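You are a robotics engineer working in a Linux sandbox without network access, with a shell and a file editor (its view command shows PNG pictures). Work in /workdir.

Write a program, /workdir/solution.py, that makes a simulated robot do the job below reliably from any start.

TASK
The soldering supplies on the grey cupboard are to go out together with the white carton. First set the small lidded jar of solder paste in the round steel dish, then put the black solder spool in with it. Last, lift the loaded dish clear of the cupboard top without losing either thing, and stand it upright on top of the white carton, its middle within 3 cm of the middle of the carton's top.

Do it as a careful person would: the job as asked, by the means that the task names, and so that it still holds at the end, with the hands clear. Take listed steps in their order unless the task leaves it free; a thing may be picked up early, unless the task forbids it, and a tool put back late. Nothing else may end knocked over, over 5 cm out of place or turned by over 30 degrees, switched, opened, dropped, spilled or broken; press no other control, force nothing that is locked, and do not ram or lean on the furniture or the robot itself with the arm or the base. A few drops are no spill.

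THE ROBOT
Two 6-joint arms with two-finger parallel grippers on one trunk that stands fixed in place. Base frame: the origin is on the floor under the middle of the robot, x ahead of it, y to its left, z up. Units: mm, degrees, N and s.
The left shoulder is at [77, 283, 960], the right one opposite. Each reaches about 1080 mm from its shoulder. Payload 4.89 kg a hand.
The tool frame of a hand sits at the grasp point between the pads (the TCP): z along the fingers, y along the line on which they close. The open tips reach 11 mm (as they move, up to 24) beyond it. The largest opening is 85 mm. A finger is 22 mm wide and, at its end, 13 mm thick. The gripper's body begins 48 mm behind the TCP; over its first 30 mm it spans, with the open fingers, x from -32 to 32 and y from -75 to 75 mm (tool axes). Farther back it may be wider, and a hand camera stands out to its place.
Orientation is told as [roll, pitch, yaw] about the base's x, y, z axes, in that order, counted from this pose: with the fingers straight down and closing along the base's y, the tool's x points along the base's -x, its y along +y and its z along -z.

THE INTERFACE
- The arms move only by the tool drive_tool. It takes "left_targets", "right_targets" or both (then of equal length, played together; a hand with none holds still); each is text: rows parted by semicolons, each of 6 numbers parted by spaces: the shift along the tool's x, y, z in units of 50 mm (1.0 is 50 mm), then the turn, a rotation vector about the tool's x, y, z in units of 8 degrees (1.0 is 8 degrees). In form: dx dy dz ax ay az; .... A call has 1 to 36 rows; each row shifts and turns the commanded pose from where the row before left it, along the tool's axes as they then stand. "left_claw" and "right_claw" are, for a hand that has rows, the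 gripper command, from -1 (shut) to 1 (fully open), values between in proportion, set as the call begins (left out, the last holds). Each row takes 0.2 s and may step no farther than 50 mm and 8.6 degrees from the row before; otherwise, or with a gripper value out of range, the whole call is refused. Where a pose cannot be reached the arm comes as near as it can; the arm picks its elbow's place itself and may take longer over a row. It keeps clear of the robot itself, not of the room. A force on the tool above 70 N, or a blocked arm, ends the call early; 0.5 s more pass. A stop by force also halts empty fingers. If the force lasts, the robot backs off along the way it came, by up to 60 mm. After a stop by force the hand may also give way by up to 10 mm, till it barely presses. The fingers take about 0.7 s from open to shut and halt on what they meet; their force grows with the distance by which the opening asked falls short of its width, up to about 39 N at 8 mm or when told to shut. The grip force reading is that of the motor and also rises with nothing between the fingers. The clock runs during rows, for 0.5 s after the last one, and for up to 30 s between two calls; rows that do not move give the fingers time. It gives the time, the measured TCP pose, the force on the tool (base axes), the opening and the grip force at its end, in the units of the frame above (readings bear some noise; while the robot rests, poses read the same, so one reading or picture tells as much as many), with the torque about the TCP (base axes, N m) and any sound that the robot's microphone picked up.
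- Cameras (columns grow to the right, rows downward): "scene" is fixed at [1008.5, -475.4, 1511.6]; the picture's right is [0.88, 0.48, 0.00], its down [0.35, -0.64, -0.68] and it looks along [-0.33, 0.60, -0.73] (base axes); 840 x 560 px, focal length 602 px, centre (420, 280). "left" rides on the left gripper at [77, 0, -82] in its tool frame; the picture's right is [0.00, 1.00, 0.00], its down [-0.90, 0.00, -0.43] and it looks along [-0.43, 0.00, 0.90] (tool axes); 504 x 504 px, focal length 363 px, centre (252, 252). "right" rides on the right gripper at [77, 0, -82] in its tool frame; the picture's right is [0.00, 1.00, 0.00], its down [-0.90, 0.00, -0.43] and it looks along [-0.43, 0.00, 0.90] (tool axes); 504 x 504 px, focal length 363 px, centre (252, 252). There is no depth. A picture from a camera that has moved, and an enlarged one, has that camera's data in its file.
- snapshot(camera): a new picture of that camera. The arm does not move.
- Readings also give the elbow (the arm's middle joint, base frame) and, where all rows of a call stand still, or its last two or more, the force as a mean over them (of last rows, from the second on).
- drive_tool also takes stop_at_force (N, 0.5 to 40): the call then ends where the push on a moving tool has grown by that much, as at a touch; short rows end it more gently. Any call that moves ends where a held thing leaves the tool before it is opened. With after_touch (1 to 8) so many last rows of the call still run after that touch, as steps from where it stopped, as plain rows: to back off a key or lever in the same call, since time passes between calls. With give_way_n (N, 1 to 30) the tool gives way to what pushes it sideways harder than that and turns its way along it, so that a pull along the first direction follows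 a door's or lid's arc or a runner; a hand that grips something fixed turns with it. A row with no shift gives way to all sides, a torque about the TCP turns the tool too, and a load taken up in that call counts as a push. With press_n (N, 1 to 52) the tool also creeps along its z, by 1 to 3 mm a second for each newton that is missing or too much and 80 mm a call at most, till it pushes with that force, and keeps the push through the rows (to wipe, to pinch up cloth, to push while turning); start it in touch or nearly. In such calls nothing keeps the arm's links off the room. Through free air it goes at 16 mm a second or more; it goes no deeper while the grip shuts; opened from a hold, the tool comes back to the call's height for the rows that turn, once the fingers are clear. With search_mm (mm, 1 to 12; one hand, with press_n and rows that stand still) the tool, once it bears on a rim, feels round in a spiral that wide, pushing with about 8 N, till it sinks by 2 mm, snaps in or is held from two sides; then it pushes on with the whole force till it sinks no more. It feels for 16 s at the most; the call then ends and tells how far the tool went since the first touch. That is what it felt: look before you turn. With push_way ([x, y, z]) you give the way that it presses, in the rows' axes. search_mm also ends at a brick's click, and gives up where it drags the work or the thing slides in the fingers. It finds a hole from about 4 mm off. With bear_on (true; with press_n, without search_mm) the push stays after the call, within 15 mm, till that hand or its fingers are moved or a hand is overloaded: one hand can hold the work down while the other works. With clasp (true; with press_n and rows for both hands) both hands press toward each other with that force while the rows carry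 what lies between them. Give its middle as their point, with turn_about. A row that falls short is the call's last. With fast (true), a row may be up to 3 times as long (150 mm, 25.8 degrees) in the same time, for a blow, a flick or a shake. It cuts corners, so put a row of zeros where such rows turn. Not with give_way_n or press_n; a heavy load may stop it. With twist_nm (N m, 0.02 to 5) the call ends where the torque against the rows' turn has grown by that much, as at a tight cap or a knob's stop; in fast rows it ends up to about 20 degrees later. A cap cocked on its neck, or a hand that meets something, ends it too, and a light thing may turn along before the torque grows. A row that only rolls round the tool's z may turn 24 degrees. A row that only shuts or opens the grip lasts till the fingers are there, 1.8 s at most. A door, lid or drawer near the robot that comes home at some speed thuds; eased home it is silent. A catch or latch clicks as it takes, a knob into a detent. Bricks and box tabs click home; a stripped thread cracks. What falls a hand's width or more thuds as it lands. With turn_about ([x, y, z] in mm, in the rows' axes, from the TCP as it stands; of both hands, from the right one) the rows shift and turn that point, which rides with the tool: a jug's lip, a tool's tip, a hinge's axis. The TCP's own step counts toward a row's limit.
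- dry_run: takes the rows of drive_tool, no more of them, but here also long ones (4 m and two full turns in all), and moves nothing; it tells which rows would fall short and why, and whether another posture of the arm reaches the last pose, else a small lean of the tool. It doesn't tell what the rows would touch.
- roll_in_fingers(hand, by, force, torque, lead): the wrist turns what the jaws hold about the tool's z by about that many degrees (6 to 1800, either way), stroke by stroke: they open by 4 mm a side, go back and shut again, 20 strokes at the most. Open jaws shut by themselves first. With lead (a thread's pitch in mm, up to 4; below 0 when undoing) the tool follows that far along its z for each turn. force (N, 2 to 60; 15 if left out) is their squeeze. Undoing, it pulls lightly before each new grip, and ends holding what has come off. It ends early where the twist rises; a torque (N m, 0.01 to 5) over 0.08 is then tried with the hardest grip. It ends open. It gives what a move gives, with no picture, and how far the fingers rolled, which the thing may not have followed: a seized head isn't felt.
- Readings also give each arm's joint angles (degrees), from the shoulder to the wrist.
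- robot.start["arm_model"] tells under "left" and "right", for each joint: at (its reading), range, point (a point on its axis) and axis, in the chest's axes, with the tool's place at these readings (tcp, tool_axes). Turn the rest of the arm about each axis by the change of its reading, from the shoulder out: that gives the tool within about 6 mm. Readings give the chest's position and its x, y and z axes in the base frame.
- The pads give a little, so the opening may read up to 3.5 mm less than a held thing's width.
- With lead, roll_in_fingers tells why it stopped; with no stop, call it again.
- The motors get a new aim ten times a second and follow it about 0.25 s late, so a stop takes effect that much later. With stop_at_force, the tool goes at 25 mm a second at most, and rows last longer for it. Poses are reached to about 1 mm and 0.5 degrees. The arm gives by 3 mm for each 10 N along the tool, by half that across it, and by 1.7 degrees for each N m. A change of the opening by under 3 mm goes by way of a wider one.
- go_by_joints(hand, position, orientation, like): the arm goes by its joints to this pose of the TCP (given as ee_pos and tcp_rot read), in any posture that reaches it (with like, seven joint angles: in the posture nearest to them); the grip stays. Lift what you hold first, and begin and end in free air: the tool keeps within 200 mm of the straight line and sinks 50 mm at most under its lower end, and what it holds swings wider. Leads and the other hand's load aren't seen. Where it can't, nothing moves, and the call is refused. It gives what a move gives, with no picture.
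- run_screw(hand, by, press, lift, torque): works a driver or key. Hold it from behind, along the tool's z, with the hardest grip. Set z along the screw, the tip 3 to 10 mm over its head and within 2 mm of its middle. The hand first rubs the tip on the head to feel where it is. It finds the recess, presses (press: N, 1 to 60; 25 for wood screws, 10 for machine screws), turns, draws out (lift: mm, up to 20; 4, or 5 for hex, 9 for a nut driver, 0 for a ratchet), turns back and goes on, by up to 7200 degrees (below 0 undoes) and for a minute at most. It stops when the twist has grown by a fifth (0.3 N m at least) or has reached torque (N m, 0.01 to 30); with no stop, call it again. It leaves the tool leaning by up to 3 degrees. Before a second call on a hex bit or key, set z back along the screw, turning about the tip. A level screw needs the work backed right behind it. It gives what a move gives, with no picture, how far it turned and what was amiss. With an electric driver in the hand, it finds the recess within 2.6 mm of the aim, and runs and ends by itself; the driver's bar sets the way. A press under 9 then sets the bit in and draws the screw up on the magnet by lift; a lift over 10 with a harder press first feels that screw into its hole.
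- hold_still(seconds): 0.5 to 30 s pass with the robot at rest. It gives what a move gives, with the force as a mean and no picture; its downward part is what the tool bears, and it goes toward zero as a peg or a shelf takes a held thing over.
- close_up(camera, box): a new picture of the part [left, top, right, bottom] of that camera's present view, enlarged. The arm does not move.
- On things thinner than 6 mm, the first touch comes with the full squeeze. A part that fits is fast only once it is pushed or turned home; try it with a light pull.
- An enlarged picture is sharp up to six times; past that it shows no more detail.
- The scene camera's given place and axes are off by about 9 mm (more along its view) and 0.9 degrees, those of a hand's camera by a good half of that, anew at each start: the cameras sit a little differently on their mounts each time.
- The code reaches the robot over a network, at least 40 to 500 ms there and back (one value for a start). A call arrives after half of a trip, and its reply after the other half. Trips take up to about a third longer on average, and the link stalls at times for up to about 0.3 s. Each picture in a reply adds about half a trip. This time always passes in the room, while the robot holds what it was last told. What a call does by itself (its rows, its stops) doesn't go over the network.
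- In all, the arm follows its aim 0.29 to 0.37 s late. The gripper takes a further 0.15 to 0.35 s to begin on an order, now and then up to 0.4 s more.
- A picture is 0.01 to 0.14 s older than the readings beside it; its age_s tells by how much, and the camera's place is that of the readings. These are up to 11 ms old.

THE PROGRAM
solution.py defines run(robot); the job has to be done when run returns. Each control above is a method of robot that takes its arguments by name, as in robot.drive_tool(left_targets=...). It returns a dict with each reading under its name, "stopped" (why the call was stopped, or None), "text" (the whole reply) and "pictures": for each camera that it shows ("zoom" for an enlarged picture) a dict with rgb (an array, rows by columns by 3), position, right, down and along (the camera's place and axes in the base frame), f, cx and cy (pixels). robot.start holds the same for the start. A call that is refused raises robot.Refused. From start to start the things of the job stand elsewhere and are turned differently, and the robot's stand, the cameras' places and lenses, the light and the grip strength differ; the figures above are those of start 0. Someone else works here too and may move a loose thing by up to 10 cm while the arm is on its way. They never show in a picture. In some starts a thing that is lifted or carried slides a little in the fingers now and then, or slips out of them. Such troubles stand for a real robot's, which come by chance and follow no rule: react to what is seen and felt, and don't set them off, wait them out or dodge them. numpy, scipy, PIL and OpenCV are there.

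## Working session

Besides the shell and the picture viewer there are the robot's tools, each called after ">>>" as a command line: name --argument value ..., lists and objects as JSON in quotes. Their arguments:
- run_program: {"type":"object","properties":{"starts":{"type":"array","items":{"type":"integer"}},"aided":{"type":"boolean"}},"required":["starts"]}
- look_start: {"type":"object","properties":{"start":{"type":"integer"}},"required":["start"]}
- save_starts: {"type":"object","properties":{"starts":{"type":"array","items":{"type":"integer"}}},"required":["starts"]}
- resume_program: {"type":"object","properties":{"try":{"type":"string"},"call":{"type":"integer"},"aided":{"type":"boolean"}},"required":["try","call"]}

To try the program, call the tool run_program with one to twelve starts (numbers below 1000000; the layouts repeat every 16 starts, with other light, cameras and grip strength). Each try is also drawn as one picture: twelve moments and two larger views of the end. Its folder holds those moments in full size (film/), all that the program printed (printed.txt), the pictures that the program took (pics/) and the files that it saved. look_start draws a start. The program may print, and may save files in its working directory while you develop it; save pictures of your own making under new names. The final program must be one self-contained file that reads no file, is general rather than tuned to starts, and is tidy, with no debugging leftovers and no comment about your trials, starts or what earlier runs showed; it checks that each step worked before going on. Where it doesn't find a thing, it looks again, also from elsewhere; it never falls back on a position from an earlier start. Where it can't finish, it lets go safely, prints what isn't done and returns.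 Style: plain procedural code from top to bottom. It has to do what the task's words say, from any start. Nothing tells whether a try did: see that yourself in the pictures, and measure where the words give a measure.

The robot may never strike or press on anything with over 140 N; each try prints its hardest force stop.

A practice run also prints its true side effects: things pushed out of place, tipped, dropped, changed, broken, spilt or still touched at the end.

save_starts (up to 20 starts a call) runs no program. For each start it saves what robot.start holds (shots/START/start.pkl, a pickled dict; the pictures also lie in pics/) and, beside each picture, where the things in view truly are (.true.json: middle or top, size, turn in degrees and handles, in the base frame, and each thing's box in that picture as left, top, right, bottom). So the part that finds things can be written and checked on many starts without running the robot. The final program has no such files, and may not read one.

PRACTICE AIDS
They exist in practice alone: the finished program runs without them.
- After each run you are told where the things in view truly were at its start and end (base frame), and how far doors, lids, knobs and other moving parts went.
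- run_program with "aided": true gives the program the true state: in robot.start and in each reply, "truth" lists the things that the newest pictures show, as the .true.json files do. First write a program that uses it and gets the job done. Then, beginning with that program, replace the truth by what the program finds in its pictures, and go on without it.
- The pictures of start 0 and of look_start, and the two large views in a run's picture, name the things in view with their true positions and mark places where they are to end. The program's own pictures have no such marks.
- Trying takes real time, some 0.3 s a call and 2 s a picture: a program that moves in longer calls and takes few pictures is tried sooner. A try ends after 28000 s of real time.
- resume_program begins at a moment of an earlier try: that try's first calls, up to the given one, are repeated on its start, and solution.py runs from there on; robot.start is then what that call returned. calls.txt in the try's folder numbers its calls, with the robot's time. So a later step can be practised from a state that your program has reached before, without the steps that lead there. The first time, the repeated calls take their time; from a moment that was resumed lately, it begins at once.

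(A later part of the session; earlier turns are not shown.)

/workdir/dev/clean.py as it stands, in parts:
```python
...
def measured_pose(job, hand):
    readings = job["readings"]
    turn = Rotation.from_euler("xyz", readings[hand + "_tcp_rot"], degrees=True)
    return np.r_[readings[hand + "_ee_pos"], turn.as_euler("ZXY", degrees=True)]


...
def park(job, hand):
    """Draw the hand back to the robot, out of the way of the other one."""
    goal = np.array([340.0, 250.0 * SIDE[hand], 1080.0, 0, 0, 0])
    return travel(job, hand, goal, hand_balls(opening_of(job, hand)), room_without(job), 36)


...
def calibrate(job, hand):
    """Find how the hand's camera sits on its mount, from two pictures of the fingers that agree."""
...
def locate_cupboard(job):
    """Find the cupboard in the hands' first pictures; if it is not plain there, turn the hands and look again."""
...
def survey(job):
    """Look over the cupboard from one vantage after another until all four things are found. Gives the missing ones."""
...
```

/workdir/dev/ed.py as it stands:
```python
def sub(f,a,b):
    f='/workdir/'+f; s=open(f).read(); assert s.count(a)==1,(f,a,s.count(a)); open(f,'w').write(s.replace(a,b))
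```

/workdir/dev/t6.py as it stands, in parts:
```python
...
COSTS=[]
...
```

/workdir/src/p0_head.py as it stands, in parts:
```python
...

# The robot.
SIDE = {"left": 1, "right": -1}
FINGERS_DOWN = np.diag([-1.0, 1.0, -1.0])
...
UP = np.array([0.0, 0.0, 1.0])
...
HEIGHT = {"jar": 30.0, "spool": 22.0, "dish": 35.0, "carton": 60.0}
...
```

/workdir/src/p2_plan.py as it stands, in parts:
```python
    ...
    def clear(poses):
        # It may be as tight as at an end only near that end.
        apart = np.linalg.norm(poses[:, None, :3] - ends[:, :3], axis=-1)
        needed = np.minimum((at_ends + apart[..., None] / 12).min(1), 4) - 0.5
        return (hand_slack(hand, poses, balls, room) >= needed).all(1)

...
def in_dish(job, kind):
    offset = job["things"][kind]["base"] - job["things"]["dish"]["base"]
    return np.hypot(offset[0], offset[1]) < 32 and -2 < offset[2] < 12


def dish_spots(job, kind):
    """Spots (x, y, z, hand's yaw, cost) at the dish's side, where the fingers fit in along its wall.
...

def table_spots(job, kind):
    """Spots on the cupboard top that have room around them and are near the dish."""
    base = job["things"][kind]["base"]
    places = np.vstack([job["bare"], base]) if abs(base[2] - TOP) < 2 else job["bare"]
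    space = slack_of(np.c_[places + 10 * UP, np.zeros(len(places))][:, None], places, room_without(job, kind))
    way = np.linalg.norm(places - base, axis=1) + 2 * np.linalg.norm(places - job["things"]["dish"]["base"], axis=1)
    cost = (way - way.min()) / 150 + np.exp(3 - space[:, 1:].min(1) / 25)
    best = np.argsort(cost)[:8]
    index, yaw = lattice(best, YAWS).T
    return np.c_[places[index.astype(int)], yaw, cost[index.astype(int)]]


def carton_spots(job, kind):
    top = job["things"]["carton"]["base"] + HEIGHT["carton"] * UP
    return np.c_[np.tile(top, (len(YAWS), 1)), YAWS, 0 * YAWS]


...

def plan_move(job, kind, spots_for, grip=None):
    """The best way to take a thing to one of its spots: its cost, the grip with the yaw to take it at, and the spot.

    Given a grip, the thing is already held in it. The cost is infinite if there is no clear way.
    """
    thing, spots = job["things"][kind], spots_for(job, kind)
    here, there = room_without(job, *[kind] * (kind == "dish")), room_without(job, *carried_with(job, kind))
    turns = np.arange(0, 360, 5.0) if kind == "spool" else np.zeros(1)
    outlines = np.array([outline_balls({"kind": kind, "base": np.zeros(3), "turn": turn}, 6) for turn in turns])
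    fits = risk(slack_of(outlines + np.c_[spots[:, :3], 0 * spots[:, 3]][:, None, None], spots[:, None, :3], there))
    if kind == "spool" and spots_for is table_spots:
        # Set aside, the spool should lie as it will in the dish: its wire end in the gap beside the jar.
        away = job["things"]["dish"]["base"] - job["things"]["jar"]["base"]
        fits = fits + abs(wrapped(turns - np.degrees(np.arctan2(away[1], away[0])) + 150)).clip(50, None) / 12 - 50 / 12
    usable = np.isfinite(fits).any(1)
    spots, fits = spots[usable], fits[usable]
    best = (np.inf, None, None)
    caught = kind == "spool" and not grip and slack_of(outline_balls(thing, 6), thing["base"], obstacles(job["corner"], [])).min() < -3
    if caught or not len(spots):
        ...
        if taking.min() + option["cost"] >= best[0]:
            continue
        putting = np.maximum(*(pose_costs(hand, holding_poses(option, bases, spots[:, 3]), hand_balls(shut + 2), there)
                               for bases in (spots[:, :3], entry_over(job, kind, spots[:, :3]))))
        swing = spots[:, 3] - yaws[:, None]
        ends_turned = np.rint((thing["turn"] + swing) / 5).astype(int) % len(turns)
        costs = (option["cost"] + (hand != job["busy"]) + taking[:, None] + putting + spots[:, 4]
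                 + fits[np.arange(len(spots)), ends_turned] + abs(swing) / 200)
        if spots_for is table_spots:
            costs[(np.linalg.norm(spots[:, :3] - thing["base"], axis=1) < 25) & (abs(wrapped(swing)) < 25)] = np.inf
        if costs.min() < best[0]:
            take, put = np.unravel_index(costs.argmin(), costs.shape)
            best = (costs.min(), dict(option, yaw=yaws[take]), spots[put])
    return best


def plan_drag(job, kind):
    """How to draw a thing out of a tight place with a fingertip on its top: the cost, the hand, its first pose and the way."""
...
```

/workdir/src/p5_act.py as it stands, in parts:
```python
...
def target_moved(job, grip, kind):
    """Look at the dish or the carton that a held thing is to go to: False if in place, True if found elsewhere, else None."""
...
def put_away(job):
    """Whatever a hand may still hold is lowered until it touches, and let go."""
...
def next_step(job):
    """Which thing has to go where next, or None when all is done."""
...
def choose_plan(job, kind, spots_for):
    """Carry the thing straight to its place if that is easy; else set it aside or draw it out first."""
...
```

```bash
cd /workdir; cat src/p4_look.py src/p5_act.py
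```

```text
# ---------------------------------------------------------------- looking

def look(job, hand):
    picture = job["robot"].snapshot(camera=hand)["pictures"][hand]
    return make_view(picture, job["camera"][hand], opening_of(job, hand))


def look_closer(job, hand, view, point, half_width):
    """An enlarged view of what lies around a point of the hand's present view."""
    size = len(view["light"])
    half = min(max(view["f"] * half_width / np.linalg.norm(point - view["origin"]), size / 12), size / 2)
    middle = project(view, point).clip(half, size - half)
    box = [int(value) for value in np.r_[middle - half, middle + half]]
    picture = job["robot"].close_up(camera=hand, box=box)["pictures"]["zoom"]
    return make_view(picture, job["camera"][hand], opening_of(job, hand))


def calibrate(job, hand):
    """Find how the hand's camera sits on its mount, from two pictures of the fingers that agree."""
    pose = job["aim"][hand]
    place = (job["robot"].start["pictures"][hand]["position"] - pose[:3]) @ tool_axes(pose)
    mounts = []
    for opening in (44, 64, 54, 34, 72):
        set_opening(job, hand, opening)
        mount, share = camera_mount(job["robot"].snapshot(camera=hand)["pictures"][hand], place, opening_of(job, hand))
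        if share < 0.7:
            continue
        for earlier in mounts:
            if abs(mount - earlier)[:3].max() < 2 and abs(mount - earlier)[3:].max() < 0.8:
                job["camera"][hand] = {"place": place, "mount": (mount + earlier) / 2}
                return True
        mounts.append(mount)
    return False


def locate_cupboard(job):
    """Find the cupboard in the hands' first pictures; if it is not plain there, turn the hands and look again."""
    start = job["robot"].start
    views = [make_view(start["pictures"][hand], job["camera"][hand], start[hand + "_opening"]) for hand in SIDE]
    for pitch in (-12, -24, None):
        rough = find_corner(views, np.array([600.0, 420.0, 0.0]), (330, 200), 5)[0]
        job["corner"], match = find_corner(views, rough, (8, 8), 1)
        if match > 0.075:
            return True
        if pitch is not None:
            for hand in SIDE:
                move(job, hand, np.r_[job["aim"][hand][:5], pitch], 36)
            views = [look(job, hand) for hand in SIDE]
    return False


def go_and_look(job, point, distance, yaw):
    """Bring a hand's camera to see the point from about this far and with about this yaw. Gives the hand and its view."""
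    angles = lattice(yaw + np.arange(-60, 61, 15), [0], np.arange(0, -41, -5))
    poses = np.c_[np.zeros((len(angles), 3)), angles]
    poses[:, :3] = point - tool_axes(poses) @ (job["camera"][job["busy"]]["place"] + distance * np.array([-0.39, 0, 0.92]))
    options = []
    for hand in SIDE:
        cost = (risk(hand_slack(hand, poses, hand_balls(WIDE_OPEN), room_without(job)) - 4)
                + abs(angles[:, 0] - yaw) / 20 + abs(angles[:, 2]) / 8 + 2 * (hand != job["busy"]))
        options += [(cost[i], hand, i) for i in np.argsort(cost)[:3] if np.isfinite(cost[i])]
    for _, hand, i in sorted(options):
        if bring(job, hand, poses[i], WIDE_OPEN):
            job["busy"] = hand
            drive(job, hand, poses[i][None])
            return hand, look(job, hand)
    return None, None


def could_stand(base, known):
    """Whether something at this base would rest on the cupboard, the dish's rim or the carton, as far as these are known."""
    if base[2] == TOP + HEIGHT["dish"]:
        return "dish" in known and known["dish"]["base"][2] < base[2] and np.linalg.norm(base - known["dish"]["base"]) < 75
    if "carton" not in known:
        return True
    offset = turned(base - known["carton"]["base"], -known["carton"]["turn"])
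    return (abs(offset[:2]) < CARTON_HALF + 8).all() == (base[2] > TOP)


def identify(job, hand, view, kind, known):
    """Find a thing in the hand's present view and measure it in an enlarged one. Gives None if it is not plain."""
    if kind == "carton":
        return find_carton(view, job["corner"])
    base, match = None, {"jar": 0.55, "spool": 0.55, "dish": 0.4}[kind]
    for level in (TOP, TOP + HEIGHT["dish"], TOP + HEIGHT["carton"]):
        place, score = spot_round(view, job["corner"], kind, level)
        if score > match and could_stand(place, known):
            base, match = place, score
    if base is None:
        return None
    if kind != "dish" and "dish" in known and np.linalg.norm(base - known["dish"]["base"]) < 34:
        sight = base + HEIGHT[kind] * UP - view["origin"]
        base = base + sight * DISH_FLOOR / sight[2]
    closer = look_closer(job, hand, view, base + HEIGHT[kind] * UP, {"jar": 30, "spool": 48, "dish": 64}[kind])
    base, share = measure_round(closer, kind, base, 8 if kind == "dish" else 2.5)
    if share < (0.48 if kind == "dish" else 0.6):
        return None
    thing = {"kind": kind, "base": base, "turn": 0.0}
    if kind == "spool":
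        evidence = wire_evidence(closer, base)
        thing["turn"] = float(evidence.argmax())
        rival = evidence[abs(wrapped(np.arange(360) - thing["turn"])) > 15].max()
        thing["sure"] = evidence.max() > max(0.04, 1.6 * rival)
    return thing


def survey(job):
    """Look over the cupboard from one vantage after another until all four things are found. Gives the missing ones."""
    corner, found = job["corner"], {}
    vantages = list(VANTAGES)
    if "dish" in job["things"] and job["things"]["dish"]["base"][2] > TOP + 30:
        vantages.insert(0, (*(job["things"]["dish"]["base"] - corner)[:2], 0))
    job["bare"] = np.zeros((0, 3))
    for x, y, yaw in vantages:
        hand, view = go_and_look(job, corner + [x, y, TOP + 20], 340, yaw)
        if view is None:
            continue
        if not job["things"] and not found:
            job["corner"] = find_corner([view], corner, (8, 8), 1)[0]
        job["bare"] = np.vstack([job["bare"], bare_places(view, job["corner"])])
        for kind in ("carton", "dish", "jar", "spool"):
            thing = None if kind in found else identify(job, hand, view, kind, found)
            if thing:
                found[kind] = thing
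        if len(found) == len(HEIGHT):
            break
    job["things"] = found
    if {"jar", "dish"} <= set(found) and "spool" not in found and in_dish(job, "jar"):
        view = go_and_look(job, found["dish"]["base"] + 20 * UP, 340, 0)[1]
        spool = view and spool_askew(view, found["dish"]["base"], found["jar"]["base"])
        if spool:
            found["spool"] = spool
    for yaw in (35, -35, 80):
        if "spool" in found and not found["spool"]["sure"] and not ("dish" in found and in_dish(job, "spool")):
            hand, view = go_and_look(job, found["spool"]["base"] + 20 * UP, 240, yaw)
            found["spool"] = (view and identify(job, hand, view, "spool", found)) or found["spool"]
    return [kind for kind in HEIGHT if kind not in found]


# ---------------------------------------------------------------- handling the things

def holds(job, hand, kind):
    return -4.3 < opening_of(job, hand) - GRIPPED_WIDTH[kind] < 3.5


def still_there(job, hand, kind):
    """Measure a thing afresh from where the hand is. Gives how far it is from where it was, or None if it is gone."""
    thing, view = job["things"][kind], look(job, hand)
    if kind != "dish":
        view = look_closer(job, hand, view, thing["base"] + HEIGHT[kind] * UP, 30)
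    base, share = measure_round(view, kind, thing["base"], 4)
    shift = base - thing["base"]
    if share < (0.3 if kind == "dish" else 0.6) or np.linalg.norm(shift) > 4.5:
        return None
    thing["base"] = base
    return shift


def take_hold(job, kind, grip):
    """Close the fingers on the thing, after a last look from just above it. Tells whether it is held."""
    hand, thing = grip["hand"], job["things"][kind]
    pose = holding_poses(grip, thing["base"], np.array([grip["yaw"]]))[0]
    job["tried"].append((thing["base"], hand, pose))
    if not bring(job, hand, raised(pose, 42), grip["opening"]):
        return False
    job["busy"] = hand
    shift = still_there(job, hand, kind)
    if shift is None:
        return False
    pose[:3] += shift
    settle(job, hand, raised(pose, 36))
    if not move(job, hand, pose, 5, stop_at_force=4):
        settle(job, hand, pose)
        set_opening(job, hand, 0)
        if holds(job, hand, kind):
            return True
        set_opening(job, hand, grip["opening"])
    move(job, hand, raised(job["aim"][hand], 50), 12)
    return False


def measure_held(job, kind, grip):
    """See where the jar or the spool sits in the fingers, as it may have slid; the grip is updated."""
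    hand = grip["hand"]
    view = look(job, hand)
    yaw = job["aim"][hand][3]
    expected = view["tcp"] + turned(grip["held"], yaw)
    fits = [measure_round(view, kind, expected - sunk * UP, 4, tilt) for tilt in (-4, 4) for sunk in (0, 5, 10)]
    base, share = max(fits, key=lambda fit: fit[1])
    if share > 0.45:
        grip["held"] = turned(base - view["tcp"], -yaw)


def target_moved(job, grip, kind):
    """Look at the dish or the carton that a held thing is to go to: False if in place, True if found elsewhere, else None."""
    hand, before = grip["hand"], job["things"][kind]
    if kind == "dish" and still_there(job, hand, kind) is not None:
        return False
    for attempt in range(3):
        if attempt:
            higher = job["aim"][hand] + [-25, 0, 55, 0, 0, 0]
            if arm_balls(hand, higher)[1] < 0 or move(job, hand, higher, 15):
                break
        view = look(job, hand)
        blank_round(view, job["holding"][1], view["tcp"] + turned(grip["held"], job["aim"][hand][3]))
        if kind == "carton" and tape_in_place(view, before):
            return False
        thing = identify(job, hand, view, kind, {})
        if thing:
            job["things"][kind] = thing
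            moved = np.linalg.norm(thing["base"] - before["base"]) > 8
            if moved and kind == "dish":
                for other in ("jar", "spool"):
                    if np.linalg.norm(job["things"][other]["base"] - before["base"]) < 32:
                        job["things"][other]["base"] += thing["base"] - before["base"]
                        job["things"][other] = identify(job, hand, look(job, hand), other, job["things"]) or job["things"][other]
            return bool(moved)
    return None


def set_down(job, kind, grip, base, yaw):
    """Lower the held thing until it touches, and let go if that is where it should. Tells whether it was let go."""
    hand = grip["hand"]
    pose, entry = holding_poses(grip, np.array([base, entry_over(job, kind, base)]), np.full(2, yaw))
    settle(job, hand, entry)
    if not move(job, hand, pose + [0, 0, 6, 0, 0, 0], 5, stop_at_force=3):
        settle(job, hand, pose + [0, 0, 6, 0, 0, 0])
        move(job, hand, pose - [0, 0, 9, 0, 0, 0], 1.5, stop_at_force=3)
    if holds(job, hand, kind) and measured_pose(job, hand)[2] > pose[2] + 15:
        return False
    let_go(job, hand, kind)
    return True


def let_go(job, hand, kind):
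    """Open the fingers just enough and draw them up and out."""
    set_opening(job, hand, GRIPPED_WIDTH[kind] + (11 if kind == "dish" else 5.5))
    move(job, hand, raised(job["aim"][hand], 48), 10)
    job["holding"] = None


def carry(job, kind, spots_for, grip, spot):
    """Take a thing to its spot. If anything is amiss it is left standing, for the next survey to sort out."""
    if not take_hold(job, kind, grip):
        return
    hand, thing = grip["hand"], job["things"][kind]
    job["holding"] = (hand, kind)
    along = carried_with(job, kind)
    target = {dish_spots: "dish", carton_spots: "carton"}.get(spots_for)
    home = np.r_[thing["base"], grip["yaw"], 0]
    for attempt in range(5):
        # The thing travels low, just over the rim of the dish or the top of the carton.
        entry = entry_over(job, kind, spot[:3])
        entry[2] = max(entry[2], home[2] + 50)
        now = job["aim"][hand]
        rise = entry[2] - now[2] - grip["held"][2]
        if rise > 5 and move(job, hand, now + [0, 0, rise, 0, 0, 0], 12):
            break
        outline = outline_balls({"kind": kind, "base": grip["held"], "turn": thing["turn"] - grip["yaw"]}, -3)
        outline[:, :3] = outline[:, :3] @ tool_axes(np.r_[0, 0, 0, 0, now[4:]])
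        balls = np.vstack([hand_balls(GRIPPED_WIDTH[kind]), outline])
        over = holding_poses(grip, entry, spot[3:4])[0]
        arrived = holds(job, hand, kind) and travel(job, hand, over, balls, room_without(job, *along), 16)
        if not holds(job, hand, kind):
            break
        new_spot = None
        if arrived:
            if kind != "dish":
                measure_held(job, kind, grip)
            before = job["things"][target]["base"] if target else 0
            moved = target_moved(job, grip, target) if target else False
            if moved is False:
                base = spot[:3] + (job["things"][target]["base"] - before if target else 0)
                if set_down(job, kind, grip, base, spot[3]):
                    thing["base"] = base
                    return
            elif moved and attempt < 3:
                new_spot = plan_move(job, kind, spots_for, grip)[2]
        spot, target = (home, None) if new_spot is None else (new_spot, target)
    put_away(job)


def put_away(job):
    """Whatever a hand may still hold is lowered until it touches, and let go."""
    if job["holding"]:
        hand, kind = job["holding"]
        if opening_of(job, hand) > 1:
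            pose = job["aim"][hand]
            move(job, hand, np.r_[pose[:2], TOP + 15, pose[3:]], 3, stop_at_force=3)
        let_go(job, hand, kind)


def drag(job, kind, hand, pose, way):
    """Rest a fingertip on top of the thing and draw it along the way."""
    job["tried"].append((job["things"][kind]["base"], hand, pose))
    if not bring(job, hand, raised(pose, 25), DRAG_OPENING):
        return
    job["busy"] = hand
    shift = still_there(job, hand, kind)
    if shift is None:
        return
    pose = pose + np.r_[shift, 0, 0, 0]
    settle(job, hand, raised(pose, 9))
    if move(job, hand, raised(pose, -7), 1.5, stop_at_force=3):
        goal = job["aim"][hand] + np.r_[way, 0, 0, 0]
        move(job, hand, goal, 4, press_n=4, push_way=list(-UP @ tool_axes(goal)))
        job["aim"][hand][:3] = measured_pose(job, hand)[:3]
    move(job, hand, raised(job["aim"][hand], 40), 10)


# ---------------------------------------------------------------- the job

def next_step(job):
    """Which thing has to go where next, or None when all is done."""
    things = job["things"]
    jar_out, spool_out = (np.linalg.norm((things[kind]["base"] - things["dish"]["base"])[:2]) for kind in ("jar", "spool"))
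    if not in_dish(job, "jar") or (jar_out < 19.5 and spool_out > 55):
        return "jar", dish_spots
    if not in_dish(job, "spool"):
        return "spool", dish_spots
    if np.linalg.norm(things["dish"]["base"] - things["carton"]["base"] - HEIGHT["carton"] * UP) > 18:
        return "dish", carton_spots
    return None


def choose_plan(job, kind, spots_for):
    """Carry the thing straight to its place if that is easy; else set it aside or draw it out first."""
    cost, grip, spot = plan_move(job, kind, spots_for)
    plans = [(cost, carry, spots_for, grip, spot)]
    if kind != "dish" and cost > 10 + 3 * job["detours"]:
        job["detours"] += 1
        cost, grip, spot = plan_move(job, kind, table_spots)
        plans.append((cost + 3, carry, table_spots, grip, spot))
        cost, hand, pose, way = plan_drag(job, kind)
        plans.append((cost + 12, drag, hand, pose, way))
    best = min(plans, key=lambda plan: plan[0])
    return best[1:] if np.isfinite(best[0]) else None


def work(job):
    """Survey, do the next step, and survey again to check it, until all is done. Gives what is left undone, if anything."""
    if not all(calibrate(job, hand) for hand in SIDE):
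        return "nothing is done: a hand's camera could not be calibrated"
    if not locate_cupboard(job):
        return "nothing is done: the cupboard was not found"
    for attempts_left in range(11, -1, -1):
        missing = survey(job)
        if missing:
            return "the job is not finished: could not find the " + " or the ".join(missing)
        step = next_step(job)
        if step is None:
            return None
        kind, spots_for = step
        undone = "the dish is not on the carton" + ("" if kind == "dish" else f", and the {kind} is not in its place in the dish")
        if not attempts_left:
            return undone + ": it failed too often"
        plan = choose_plan(job, kind, spots_for)
        if plan is None:
            return undone + f": there is no clear way to move the {kind}"
        plan[0](job, kind, *plan[1:])


def run(robot):
    job = {"robot": robot, "readings": robot.start, "camera": {}, "corner": None, "things": {}, "busy": "left", "holding": None,
           "detours": 0, "tried": []}
    job["aim"] = {hand: measured_pose(job, hand) for hand in SIDE}
    try:
        undone = work(job)
    except robot.Refused as refusal:
        undone = f"the job is not finished: the robot refused a call ({refusal})"
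        put_away(job)
    if job["corner"] is not None:
        for hand in SIDE:
            park(job, hand)
    print(undone or "The jar and the spool are in the dish, and the dish stands on the middle of the carton.")
```

```bash
cd /workdir; cat dev/trace.py; echo ------; cat dev/t6.py; echo ------; cat dev/mk.sh; echo -----; cat dev/ed.py; echo ----; cat dev/sm.py; echo ----; cat dev/fuzz.py
```

```text
# ======== development tracing ========
import time as _time, pickle as _pickle, types as _types
_out = open('trace.txt', 'w'); _J = {}; _PICS = []
def _f(x):
    if isinstance(x, np.ndarray): return '[' + ' '.join('%.1f' % v for v in x.ravel()[:6]) + ']'
    if isinstance(x, (float, np.floating)): return '%.2f' % x
    if isinstance(x, dict):
        if 'light' in x or 'robot' in x: return '.'
        return '{' + ' '.join('%s' % _f(v) for k, v in x.items()) + '}'
    if isinstance(x, (tuple, list)): return '(' + ' '.join(_f(v) for v in x) + ')'
    if callable(x): return x.__name__
    return str(x)
def _say(*a):
    print('%5.1f' % _J['job']['readings']['time'] if 'job' in _J else '', *a, file=_out, flush=True)
def _trace(name, nargs=9, skip=0):
    f = globals()[name]
    def g(*a, **k):
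        if a and isinstance(a[0], dict) and 'robot' in a[0]: _J['job'] = a[0]
        t = _time.process_time(); r = f(*a, **k); t = _time.process_time() - t
        _say(name, ' '.join(_f(x) for x in a[skip:nargs] if _f(x) != '.'), '->', _f(r), '(%.0fs)' % t if t > 2 else '')
        return r
    g.__name__ = name; globals()[name] = g
for _n, _k, _s in [('calibrate', 2, 0), ('find_corner', 0, 0), ('survey', 0, 0), ('identify', 4, 3), ('spot_round', 4, 2), ('measure_round', 3, 0), ('plan_move', 3, 0), ('plan_drag', 2, 0),
               ('take_hold', 2, 0), ('still_there', 3, 2), ('target_moved', 3, 2), ('set_down', 4, 2), ('put_away', 0, 0), ('drag', 2, 0), ('settle', 0, 0), ('find_carton', 0, 0), ('spool_askew', 0, 0), ('go_and_look', 4, 0)]:
    _trace(_n, _k, _s)
_fr = find_route
def find_route(hand, start, goal, balls, room):
    r = _fr(hand, start, goal, balls, room)
    if r is None or len(r) > 1: _say('route', hand, _f(start), _f(r), _f(goal) if r is None else '')
    return r
_run = run
def run(robot):
    def drive_tool(**k):
        r = robot.drive_tool(**k); h = 'left' if 'left_targets' in k else 'right'
        if 'out of reach' in r['text']: _say('   SHORT', h, r['text'].split('out of reach')[1][:140])
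        if r['stopped'] or h + '_claw' in k or 'stop_at_force' in k or 'press_n' in k:
            _say('   drive', h, r[h + '_ee_pos'], r[h + '_tcp_rot'], 'F', r[h + '_ft_force'], 'open', r[h + '_opening'], (r['stopped'] or '')[:90])
        return r
    def pic(name):
        def g(**k):
            r = getattr(robot, name)(**k)
            if 'job' in _J: _PICS.append(dict(r, call=name, args=k, opening=opening_of(_J['job'], k['camera']), time=_J['job']['readings']['time'], pose=measured_pose(_J['job'], k['camera'])))
            if name == 'snapshot' and 'truth' in r:
                _say('   TRUTH', *[(t['name'].split()[-1], t['centre'], t['yaw'], t['tilt']) for t in r['truth'] if t['name'] in ('solder paste jar', 'steel dish', 'solder spool', 'sealed carton of phone screens')])
            return r
        return g
    try:
        _run(_types.SimpleNamespace(start=robot.start, Refused=robot.Refused, drive_tool=drive_tool, snapshot=pic('snapshot'), close_up=pic('close_up')))
    finally:
        _pickle.dump(dict(log=_PICS, mount=_J['job']['camera'], corner=_J['job']['corner']), open('log.pkl', 'wb'))
------
import json,time,sys
exec(open('dev/clean.py').read())
np.set_printoptions(precision=1,suppress=True,linewidth=200)
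def world(s):
    T={}
    for c in ['scene','left','right']:
        for t in json.load(open(f'shots/{s}/pics/000_{c}.true.json'))['things']: T[t['name']]=t
    th={}
    for k,n in {'jar':'solder paste jar','spool':'solder spool','dish':'steel dish','carton':'sealed carton of phone screens'}.items():
        th[k]={'kind':k,'base':np.array([*T[n]['centre'][:2],800.]),'turn':float(T[n]['yaw']) if k=='carton' else 0.}
    th['spool']['turn']=(T['solder spool']['yaw']+224.)%360; th['spool']['base']-=6*heading(th['spool']['turn'])
    c=th['jar']['base']*[1,1,0]-[187,-270,0]
    bare=c+lattice(np.arange(50,200,16),np.arange(-480,-225,16),[800])
    return {'things':th,'corner':c,'busy':'left','detours':0,'tried':[],'bare':bare}
COSTS=[]
for _n in ('plan_move','plan_drag'):
    def _w(f):
        def g(*a):
            r=f(*a); COSTS.append(r[0]); return r
        return g
    globals()[_n]=_w(globals()[_n])
def sim(job,verbose=True):
    out=[]
    for i in range(11):
        step=next_step(job)
        if step is None: return True,out
        kind,sf=step; t=time.process_time(); COSTS.clear(); plan=choose_plan(job,kind,sf); cs='c'+'/'.join('%.1f'%c for c in COSTS)
        th=job['things'][kind]
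        if plan is None: out.append('STUCK '+kind); return False,out
        if plan[0] is carry:
            sf,g,sp=plan[1:]; d=sp[:3]-job['things']['dish']['base']
            out.append('%s>%s %s p%d y%d>%d o%d%s %s %.0fs'%(kind,sf.__name__[:4],g['hand'][0],g['pitch'],g['yaw'],sp[3],g['opening']-GRIPPED_WIDTH[kind],' l%d'%g['lean'] if kind=='dish' else ' r%.0f'%np.hypot(*d[:2]),cs,time.process_time()-t))
            t=time.process_time(); p0=holding_poses(g,th['base'],np.array([g['yaw']]))[0]; h=g['hand']
            job['tried'].append((th['base'].copy(),h,p0.copy()))
            r1=find_route(h,np.r_[job['corner'][:2]+[75,-350],1050,0,0,0],raised(p0,42),hand_balls(85),room_without(job))
            o=outline_balls({'kind':kind,'base':g['held'],'turn':th['turn']-g['yaw']},-3); o[:,:3]=o[:,:3]@tool_axes(np.r_[0,0,0,0,p0[4:]])
            e=entry_over(job,kind,sp[:3]); p0[2]+=e[2]-th['base'][2]
            r2=find_route(h,p0,holding_poses(g,e,sp[3:4])[0],np.vstack([hand_balls(GRIPPED_WIDTH[kind]),o]),room_without(job,*carried_with(job,kind)))
            out[-1]+=' R%s/%s %.0fs'%(r1 and len(r1),r2 and len(r2),time.process_time()-t)
            if r1 is None or r2 is None: continue
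            for k in carried_with(job,kind)[1:]: job['things'][k]['base']=sp[:3]+turned(job['things'][k]['base']-th['base'],sp[3]-g['yaw'])
            th['base']=sp[:3].copy(); th['turn']+=sp[3]-g['yaw']; job['busy']=g['hand']
        else:
            job['tried'].append((th['base'].copy(),plan[1],plan[2]))
            r1=find_route(plan[1],np.r_[job['corner'][:2]+[75,-350],1050,0,0,0],raised(plan[2],25),hand_balls(4),room_without(job))
            out.append('drag %s %s %s %s R%s %.0fs'%(plan[1][0],plan[2][3:],plan[3][:2],cs,r1 and len(r1),time.process_time()-t))
            if r1: th['base']=th['base']+plan[3]; job['busy']=plan[1]
    return False,out
def one(s):
    ok,out=sim(world(s)); return '%d %s %s'%(s,ok,' | '.join(out))
if __name__=='__main__':
    from multiprocessing import Pool
    for l in Pool(2).imap(one,[int(a) for a in sys.argv[1:]] or range(16)): print(l,flush=True)
------
#!/bin/bash
cd /workdir; cat src/p0_head.py src/p1_see.py src/p2_plan.py src/p3_move.py src/p4_look.py src/p5_act.py > dev/clean.py
if [ "$1" = clean ]; then cp dev/clean.py solution.py; else cat dev/clean.py dev/trace.py $1 > solution.py; fi
python3 -m py_compile solution.py && wc -l solution.py
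-----
def sub(f,a,b):
    f='/workdir/'+f; s=open(f).read(); assert s.count(a)==1,(f,a,s.count(a)); open(f,'w').write(s.replace(a,b))
----
"""One line per action of a run."""
import sys,re
for run in sys.argv[1:]:
    print('==',run); last=None; out=[]
    L=open(f'/workdir/runs/{run}/trace.txt').read().split('\n')
    looks=0
    for l in L:
        t=l[:6].strip(); b=l[6:].strip()
        if b.startswith('go_and_look'): looks+=1
        elif b.startswith('survey'): out.append("[%dv%s]"%(looks,re.search(r"-> \((.*?)\)",b)[1])); looks=0
        elif b.startswith('take_hold'): out.append(b.split()[1]+('+' if 'True' in b else '-FAIL@'+t))
        elif b.startswith('set_down'):
            m=re.search(r'\{(\w)\w+ \S+ (\S+) \[.*\] \S+ \S+ (\S+)\} \[(\S+) (\S+) (\S+)\]',b); out.append(('down' if 'True' in b else 'DOWNFAIL@'+t)+'(%s p%s y%.0f z%.0f)'%(m[1],m[2],float(m[3]),float(m[6])))
        elif b.startswith('SHORT'): out.append('SHORT@'+t)
        elif b.startswith('drag'): out.append('drag')
        elif b.startswith('put_away'): out.append('PUTAWAY@'+t)
        elif b.startswith('target_moved') and 'False' not in b: out.append(b.replace(' ','')+'@'+t)
        elif b.startswith('route') and 'None' in b: out.append('NOROUTE@'+t)
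        elif 'stopped' in b and 'as much as was as' not in b: out.append('STOP@'+t+':'+b.split('hand):')[1][:28])
    print(' '.join(out))
----
import sys
src=open('dev/t6.py').read().split("if __name__")[0]; exec(src)
def rworld(seed):
    rng=np.random.default_rng(seed)
    c=np.array([rng.choice([733,733,733,733,783,683,633,533,433]),rng.choice([370,420,420,470,320]),0.])
    flat=[(117,-160,42,34),(117,-70,42,34),(97,-730,58,26),(261,-693,80,80)]
    def onflat(p,r): return any(abs(p[0]-x)<a+r and abs(p[1]-y)<b+r for x,y,a,b in flat)
    while True:
        carton={'kind':'carton','base':c+[rng.uniform(65,110),rng.uniform(-600,-545),800],'turn':90+rng.uniform(-20,20)}
        th={'carton':carton}; ok=True
        for k in ('jar','dish','spool'):
            for t in range(200):
                if k=='jar': p=np.array([187,-270.]) if rng.random()<0.7 else np.array([rng.uniform(30,225),rng.uniform(-430,-30)])
                elif k=='dish': p=np.array([rng.uniform(55,195),rng.uniform(-420,-240)])
                else: p=np.array([rng.uniform(35,242),rng.uniform(-430,-30)])
                if onflat(p,RADIUS[k]): continue
                o={'kind':k,'base':c+[*p,800],'turn':rng.uniform(0,360) if k=='spool' else 0.}
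                room=obstacles(c,list(th.values()))
                s=slack_of(outline_balls(o,6),o['base']+[1000,0,0],room)
                if s[1:].min()>3 and all(np.linalg.norm(o['base']-q['base'])>RADIUS[k]+RADIUS[q['kind']]+3 for q in th.values() if q['kind']!='carton'): th[k]=o; break
            else: ok=False
        if ok: break
    bare=[]
    for p in lattice(np.arange(50,196,16),np.arange(-470,-40,16)):
        if onflat(p,28): continue
        q=c+[*p,800]
        if slack_of(np.r_[q+10*UP,0][None],q+[1000,0,0],obstacles(c,list(th.values())))[1:].min()>28 and np.linalg.norm(q-th['dish']['base'])>78: bare.append(q)
    return {'things':th,'corner':c,'busy':'left','detours':0,'tried':[],'bare':np.array(bare).reshape(-1,3)}
def one(s):
    job=rworld(s); c=job['corner']; th=job['things']
    d='c%s '%c[:2]+' '.join('%s(%.0f,%.0f%s)'%(k[0],*(th[k]['base']-c)[:2],',%.0f'%th[k]['turn'] if k in('spool','carton') else '') for k in th)
    try: ok,out=sim(job)
    except Exception as e: ok,out=False,['EXC '+repr(e)]
    return '%d %s %s || %s'%(s,ok,d,' | '.join(out))
if __name__=='__main__':
    from multiprocessing import Pool
    a=[int(x) for x in sys.argv[1:]]
    for l in Pool(2).imap(one,range(*a) if len(a)==2 and a[1]-a[0]>20 else a): print(l,flush=True)
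```

```bash
cd /workdir; dev/mk.sh >/dev/null; (time python3 dev/t6.py) > /tmp/t6_before.txt 2>&1; cut -c1-260 /tmp/t6_before.txt
cat > /tmp/e1.py <<'EOF'
import sys; sys.path.insert(0,'/workdir/dev')
from ed import sub
sub('src/p0_head.py','''# The robot.
''','''STEPS = {"jar": "putting the jar in the dish", "spool": "putting the spool in with it", "dish": "standing the dish on the carton"}

# The robot.
''')
sub('src/p2_plan.py','''    cost = (way - way.min()) / 150 + np.exp(3 - space[:, 1:].min(1) / 25)''','''    cost = (way - way.min(initial=np.inf)) / 150 + np.exp(3 - space[:, 1:].min(1) / 25)''')
sub('src/p2_plan.py','def table_spots(','def cupboard_spots(')
sub('src/p2_plan.py','''def carton_spots(job, kind):
    top =''','''def carton_spots(job):
    """The middle of the carton's top, with each yaw of the hand."""
    top =''')
sub('src/p2_plan.py','''def plan_move(job, kind, spots_for, grip=None):
    """The best way to take a thing to one of its spots: its cost, the grip with the yaw to take it at, and the spot.

    Given a grip, the thing is already held in it. The cost is infinite if there is no clear way.
    """
    thing, spots = job["things"][kind], spots_for(job, kind)
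''','''def plan_move(job, kind, target, grip=None):
    """The best way to take a thing to the dish, the carton or the cupboard top: its cost, the grip and the spot.

    Given a grip, the thing is already held in it. The cost is infinite if there is no clear way.
    """
    if target == "dish":
        spots = dish_spots(job, kind)
    elif target == "carton":
        spots = carton_spots(job)
    else:
        spots = cupboard_spots(job, kind)
    thing = job["things"][kind]
''')
sub('src/p2_plan.py','''    if kind == "spool" and spots_for is table_spots:''','''    if kind == "spool" and target == "cupboard":''')
sub('src/p2_plan.py','''        if spots_for is table_spots:''','''        if target == "cupboard":''')
sub('src/p5_act.py','''def carry(job, kind, spots_for, grip, spot):''','''def carry(job, kind, target, grip, spot):''')
sub('src/p5_act.py','''    target = {dish_spots: "dish", carton_spots: "carton"}.get(spots_for)
''','')
sub('src/p5_act.py','''            before = job["things"][target]["base"] if target else 0
            moved = target_moved(job, grip, target) if target else False
            if moved is False:
                base = spot[:3] + (job["things"][target]["base"] - before if target else 0)
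''','''            loose = target in job["things"]
            before = job["things"][target]["base"] if loose else 0
            moved = loose and target_moved(job, grip, target)
            if moved is False:
                base = spot[:3] + (job["things"][target]["base"] - before if loose else 0)
''')
sub('src/p5_act.py','''                new_spot = plan_move(job, kind, spots_for, grip)[2]
        spot, target = (home, None) if new_spot is None else (new_spot, target)
''','''                new_spot = plan_move(job, kind, target, grip)[2]
        spot, target = (home, "home") if new_spot is None else (new_spot, target)
''')
s=open('/workdir/src/p5_act.py').read()
i=s.index('def next_step(job):')
s=s[:i]+'''def next_to_move(job):
    """Which thing has to be moved next, or None when all is done."""
    things = job["things"]
    jar_out, spool_out = (np.linalg.norm((things[kind]["base"] - things["dish"]["base"])[:2]) for kind in ("jar", "spool"))
    if not in_dish(job, "jar") or (jar_out < 19.5 and spool_out > 55):
        return "jar"
    if not in_dish(job, "spool"):
        return "spool"
    if np.linalg.norm(things["dish"]["base"] - things["carton"]["base"] - HEIGHT["carton"] * UP) > 18:
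        return "dish"
    return None


def do_step(job, kind):
    """Carry the thing straight to its place if that is easy; else set it aside or draw it out first. False if there is no way."""
    target = "carton" if kind == "dish" else "dish"
    cost, grip, spot = plan_move(job, kind, target)
    if kind != "dish" and cost > 10 + 3 * job["detours"]:
        job["detours"] += 1
        aside_cost, aside_grip, aside_spot = plan_move(job, kind, "cupboard")
        if aside_cost + 3 < cost:
            cost, target, grip, spot = aside_cost + 3, "cupboard", aside_grip, aside_spot
        drag_cost, hand, pose, way = plan_drag(job, kind)
        if drag_cost + 12 < cost:
            drag(job, kind, hand, pose, way)
            return True
    if np.isinf(cost):
        return False
    carry(job, kind, target, grip, spot)
    return True


def work(job):
    """Survey, do the next step, and survey again to check it, until all is done. Gives the trouble that ended it, if any."""
    if not all(calibrate(job, hand) for hand in SIDE):
        return "a hand's camera could not be calibrated"
    if not locate_cupboard(job):
        return "the cupboard was not found"
    for attempts_left in range(11, -1, -1):
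        missing = survey(job)
        if missing:
            return "there is no sight of the " + " or the ".join(missing)
        job["step"] = next_to_move(job)
        if job["step"] is None:
            return None
        if not attempts_left:
            return "too many attempts failed"
        if not do_step(job, job["step"]):
            return f"there is no clear way to move the {job['step']}"


def run(robot):
    job = {"robot": robot, "readings": robot.start, "camera": {}, "corner": None, "things": {}, "step": "jar",
           "busy": "left", "holding": None, "detours": 0, "tried": []}
    job["aim"] = {hand: measured_pose(job, hand) for hand in SIDE}
    try:
        trouble = work(job)
    except robot.Refused as refusal:
        trouble = f"the robot refused a call ({refusal})"
        put_away(job)
    if job["corner"] is not None:
        for hand in SIDE:
            park(job, hand)
    if trouble:
        undone = list(STEPS.values())[list(STEPS).index(job["step"]):]
        print(f"Stopped, as {trouble}. Not seen to be done: {', '.join(undone)}.")
    else:
        print("The jar and the spool are in the dish, and the dish stands on the middle of the carton.")
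'''
open('/workdir/src/p5_act.py','w').write(s)

# dev tool
sub('dev/t6.py','''        step=next_step(job)
        if step is None: return True,out
        kind,sf=step; t=time.process_time(); COSTS.clear(); plan=choose_plan(job,kind,sf); cs=''','''        kind=next_to_move(job)
        if kind is None: return True,out
        t=time.process_time(); COSTS.clear(); PLAN.clear(); do_step(job,kind); plan=tuple(PLAN) or None; cs=''')
sub('dev/t6.py','''def sim(job''','''PLAN=[]
def carry(job,kind,*a): PLAN.extend([carry,*a])
def drag(job,kind,*a): PLAN.extend([drag,*a])
def sim(job''')
sub('dev/t6.py','sf.__name__[:4]',"{'cupboard':'tabl'}.get(sf,sf[:4])")
EOF
cp -r src bak/src_pre_refactor; python3 /tmp/e1.py && dev/mk.sh && (time python3 dev/t6.py) > /tmp/t6_after.txt 2>&1; diff <(sed -E 's/ [0-9]+s//g' /tmp/t6_before.txt) <(sed -E 's/ [0-9]+s//g' /tmp/t6_after.txt)
```

```text
0 True jar>dish l p-10 y0>-10 o13 r24 c3.4 2s R1/1 0s | spool>dish l p0 y-20>10 o13 r18 c5.0 2s R1/1 0s | dish>cart l p-10 y10>10 o13 l-8 c3.3 1s R1/1 0s
1 True jar>dish l p-10 y0>-10 o13 r24 c3.4 2s R1/1 0s | spool>dish l p-10 y60>0 o13 r16 c5.6 4s R1/1 0s | dish>cart l p-20 y0>0 o13 l-8 c3.0 1s R1/1 0s
2 True jar>dish l p-10 y0>-10 o13 r24 c3.4 2s R1/1 0s | spool>dish l p-10 y-120>-40 o13 r18 c7.3 4s R1/1 0s | dish>cart l p-10 y-30>0 o13 l-8 c2.9 1s R1/1 0s
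3 True jar>dish l p-10 y0>-10 o13 r24 c3.4 2s R1/1 0s | drag l [ 15.   0. -40.] [-28.9 -34.5] cinf/inf/2.0 R1 3s | spool>dish l p-20 y50>-10 o13 r17 c7.9 2s R1/1 0s | dish>cart l p-10 y0>0 o13 l-8 c1.8 1s R1/1 0s
4 True jar>dish l p-10 y0>-10 o13 r24 c3.4 2s R1/1 0s | spool>dish l p-10 y-120>-30 o13 r16 c7.5 3s R1/1 0s | dish>cart l p0 y-20>30 o13 l-8 c3.5 1s R1/1 0s
5 True jar>dish l p-10 y0>-10 o13 r24 c3.4 3s R1/1 0s | spool>dish l p0 y140>-10 o13 r17 c7.2 3s R1/1 0s | dish>cart l p-10 y0>0 o13 l-8 c1.8 1s R1/1 0s
6 True jar>dish l p-10 y-10>-10 o13 r24 c4.1 2s R1/1 0s | spool>dish l p-20 y0>0 o13 r18 c5.3 3s R1/1 0s | dish>cart l p-20 y0>0 o13 l-8 c2.9 1s R1/1 0s
7 True jar>dish l p-10 y0>-10 o13 r24 c3.4 2s R1/1 0s | spool>dish l p-10 y0>0 o13 r18 c5.0 2s R1/1 0s | dish>cart l p-20 y0>0 o13 l-8 c2.9 1s R1/1 0s
8 True jar>dish l p-10 y0>-10 o13 r24 c3.4 2s R1/1 0s | spool>tabl l p-20 y-10>-60 o13 r115 cinf/9.2/2.2 4s R1/1 0s | spool>dish l p0 y50>10 o13 r18 c5.2 2s R1/1 0s | dish>cart l p-10 y10>10 o13 l-8 c3.3 1s R1/1 0s
9 True jar>dish l p-10 y0>-10 o13 r24 c3.6 2s R1/1 0s | spool>tabl l p40 y-90>-70 o13 r153 cinf/8.4/11.6 5s R1/1 0s | spool>dish l p-10 y-10>-30 o13 r16 c5.6 3s R1/1 0s | dish>cart l p-10 y-20>0 o13 l-8 c3.3 1s R1/1 0s
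10 True jar>dish l p-10 y0>-10 o13 r24 c3.6 2s R1/1 0s | spool>tabl l p-20 y30>80 o13 r156 cinf/6.3/1.1 4s R1/1 0s | spool>dish l p-10 y-10>-30 o13 r16 c5.9 2s R1/1 0s | dish>cart l p-10 y-30>0 o7 l-8 c3.9 1s R1/1 0s
11 True jar>dish l p-10 y0>-10 o13 r24 c3.4 6s R1/1 0s | drag l [  0.   0. -40.] [-42.3 -15.4] cinf/inf/3.1 R2 2s | spool>dish l p-10 y-20>-30 o13 r18 c6.5 3s R1/1 0s | dish>cart l p0 y-30>-30 o7 l-8 c4.0 2s R1/1 0s
12 True jar>dish l p-10 y0>-10 o13 r24 c3.5 2s R1/1 0s | spool>dish r p-20 y50>0 o13 r18 c7.2 2s R1/1 0s | dish>cart r p-10 y0>0 o13 l-8 c2.3 1s R1/1 0s
13 True jar>dish l p-20 y-10>-10 o13 r24 c3.9 1s R1/1 0s | drag l [-15.   0. -40.] [-39.   22.5] cinf/inf/2.2 R1 2s | spool>tabl l p-20 y-60>70 o13 r155 cinf/9.4/1.2 5s R1/1 0s | spool>dish l p-20 y-20>-30 o13 r18 c6.9 2s R1/1 0s | dish>cart l p-30 y-30>-20 o7
14 True jar>dish l p-10 y0>-10 o13 r24 c3.4 2s R1/1 0s | spool>tabl l p-30 y30>0 o13 r115 cinf/7.6/12.2 4s R1/1 0s | spool>dish l p-10 y-30>10 o13 r18 c5.1 2s R1/1 0s | dish>cart l p-10 y10>10 o13 l-8 c3.5 1s R1/1 0s
15 True jar>dish l p-10 y0>-10 o13 r24 c3.4 2s R1/1 0s | spool>dish l p0 y-70>10 o13 r18 c5.5 2s R1/1 0s | dish>cart l p-10 y10>10 o13 l-8 c3.3 1s R1/1 0s

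real	1m5.144s
user	1m59.337s
sys	0m1.265s
1184 solution.py
18,20c18,20
< real	1m5.144s
< user	1m59.337s
< sys	0m1.265s
---
> real	0m57.573s
> user	1m47.713s
> sys	0m0.997s
```

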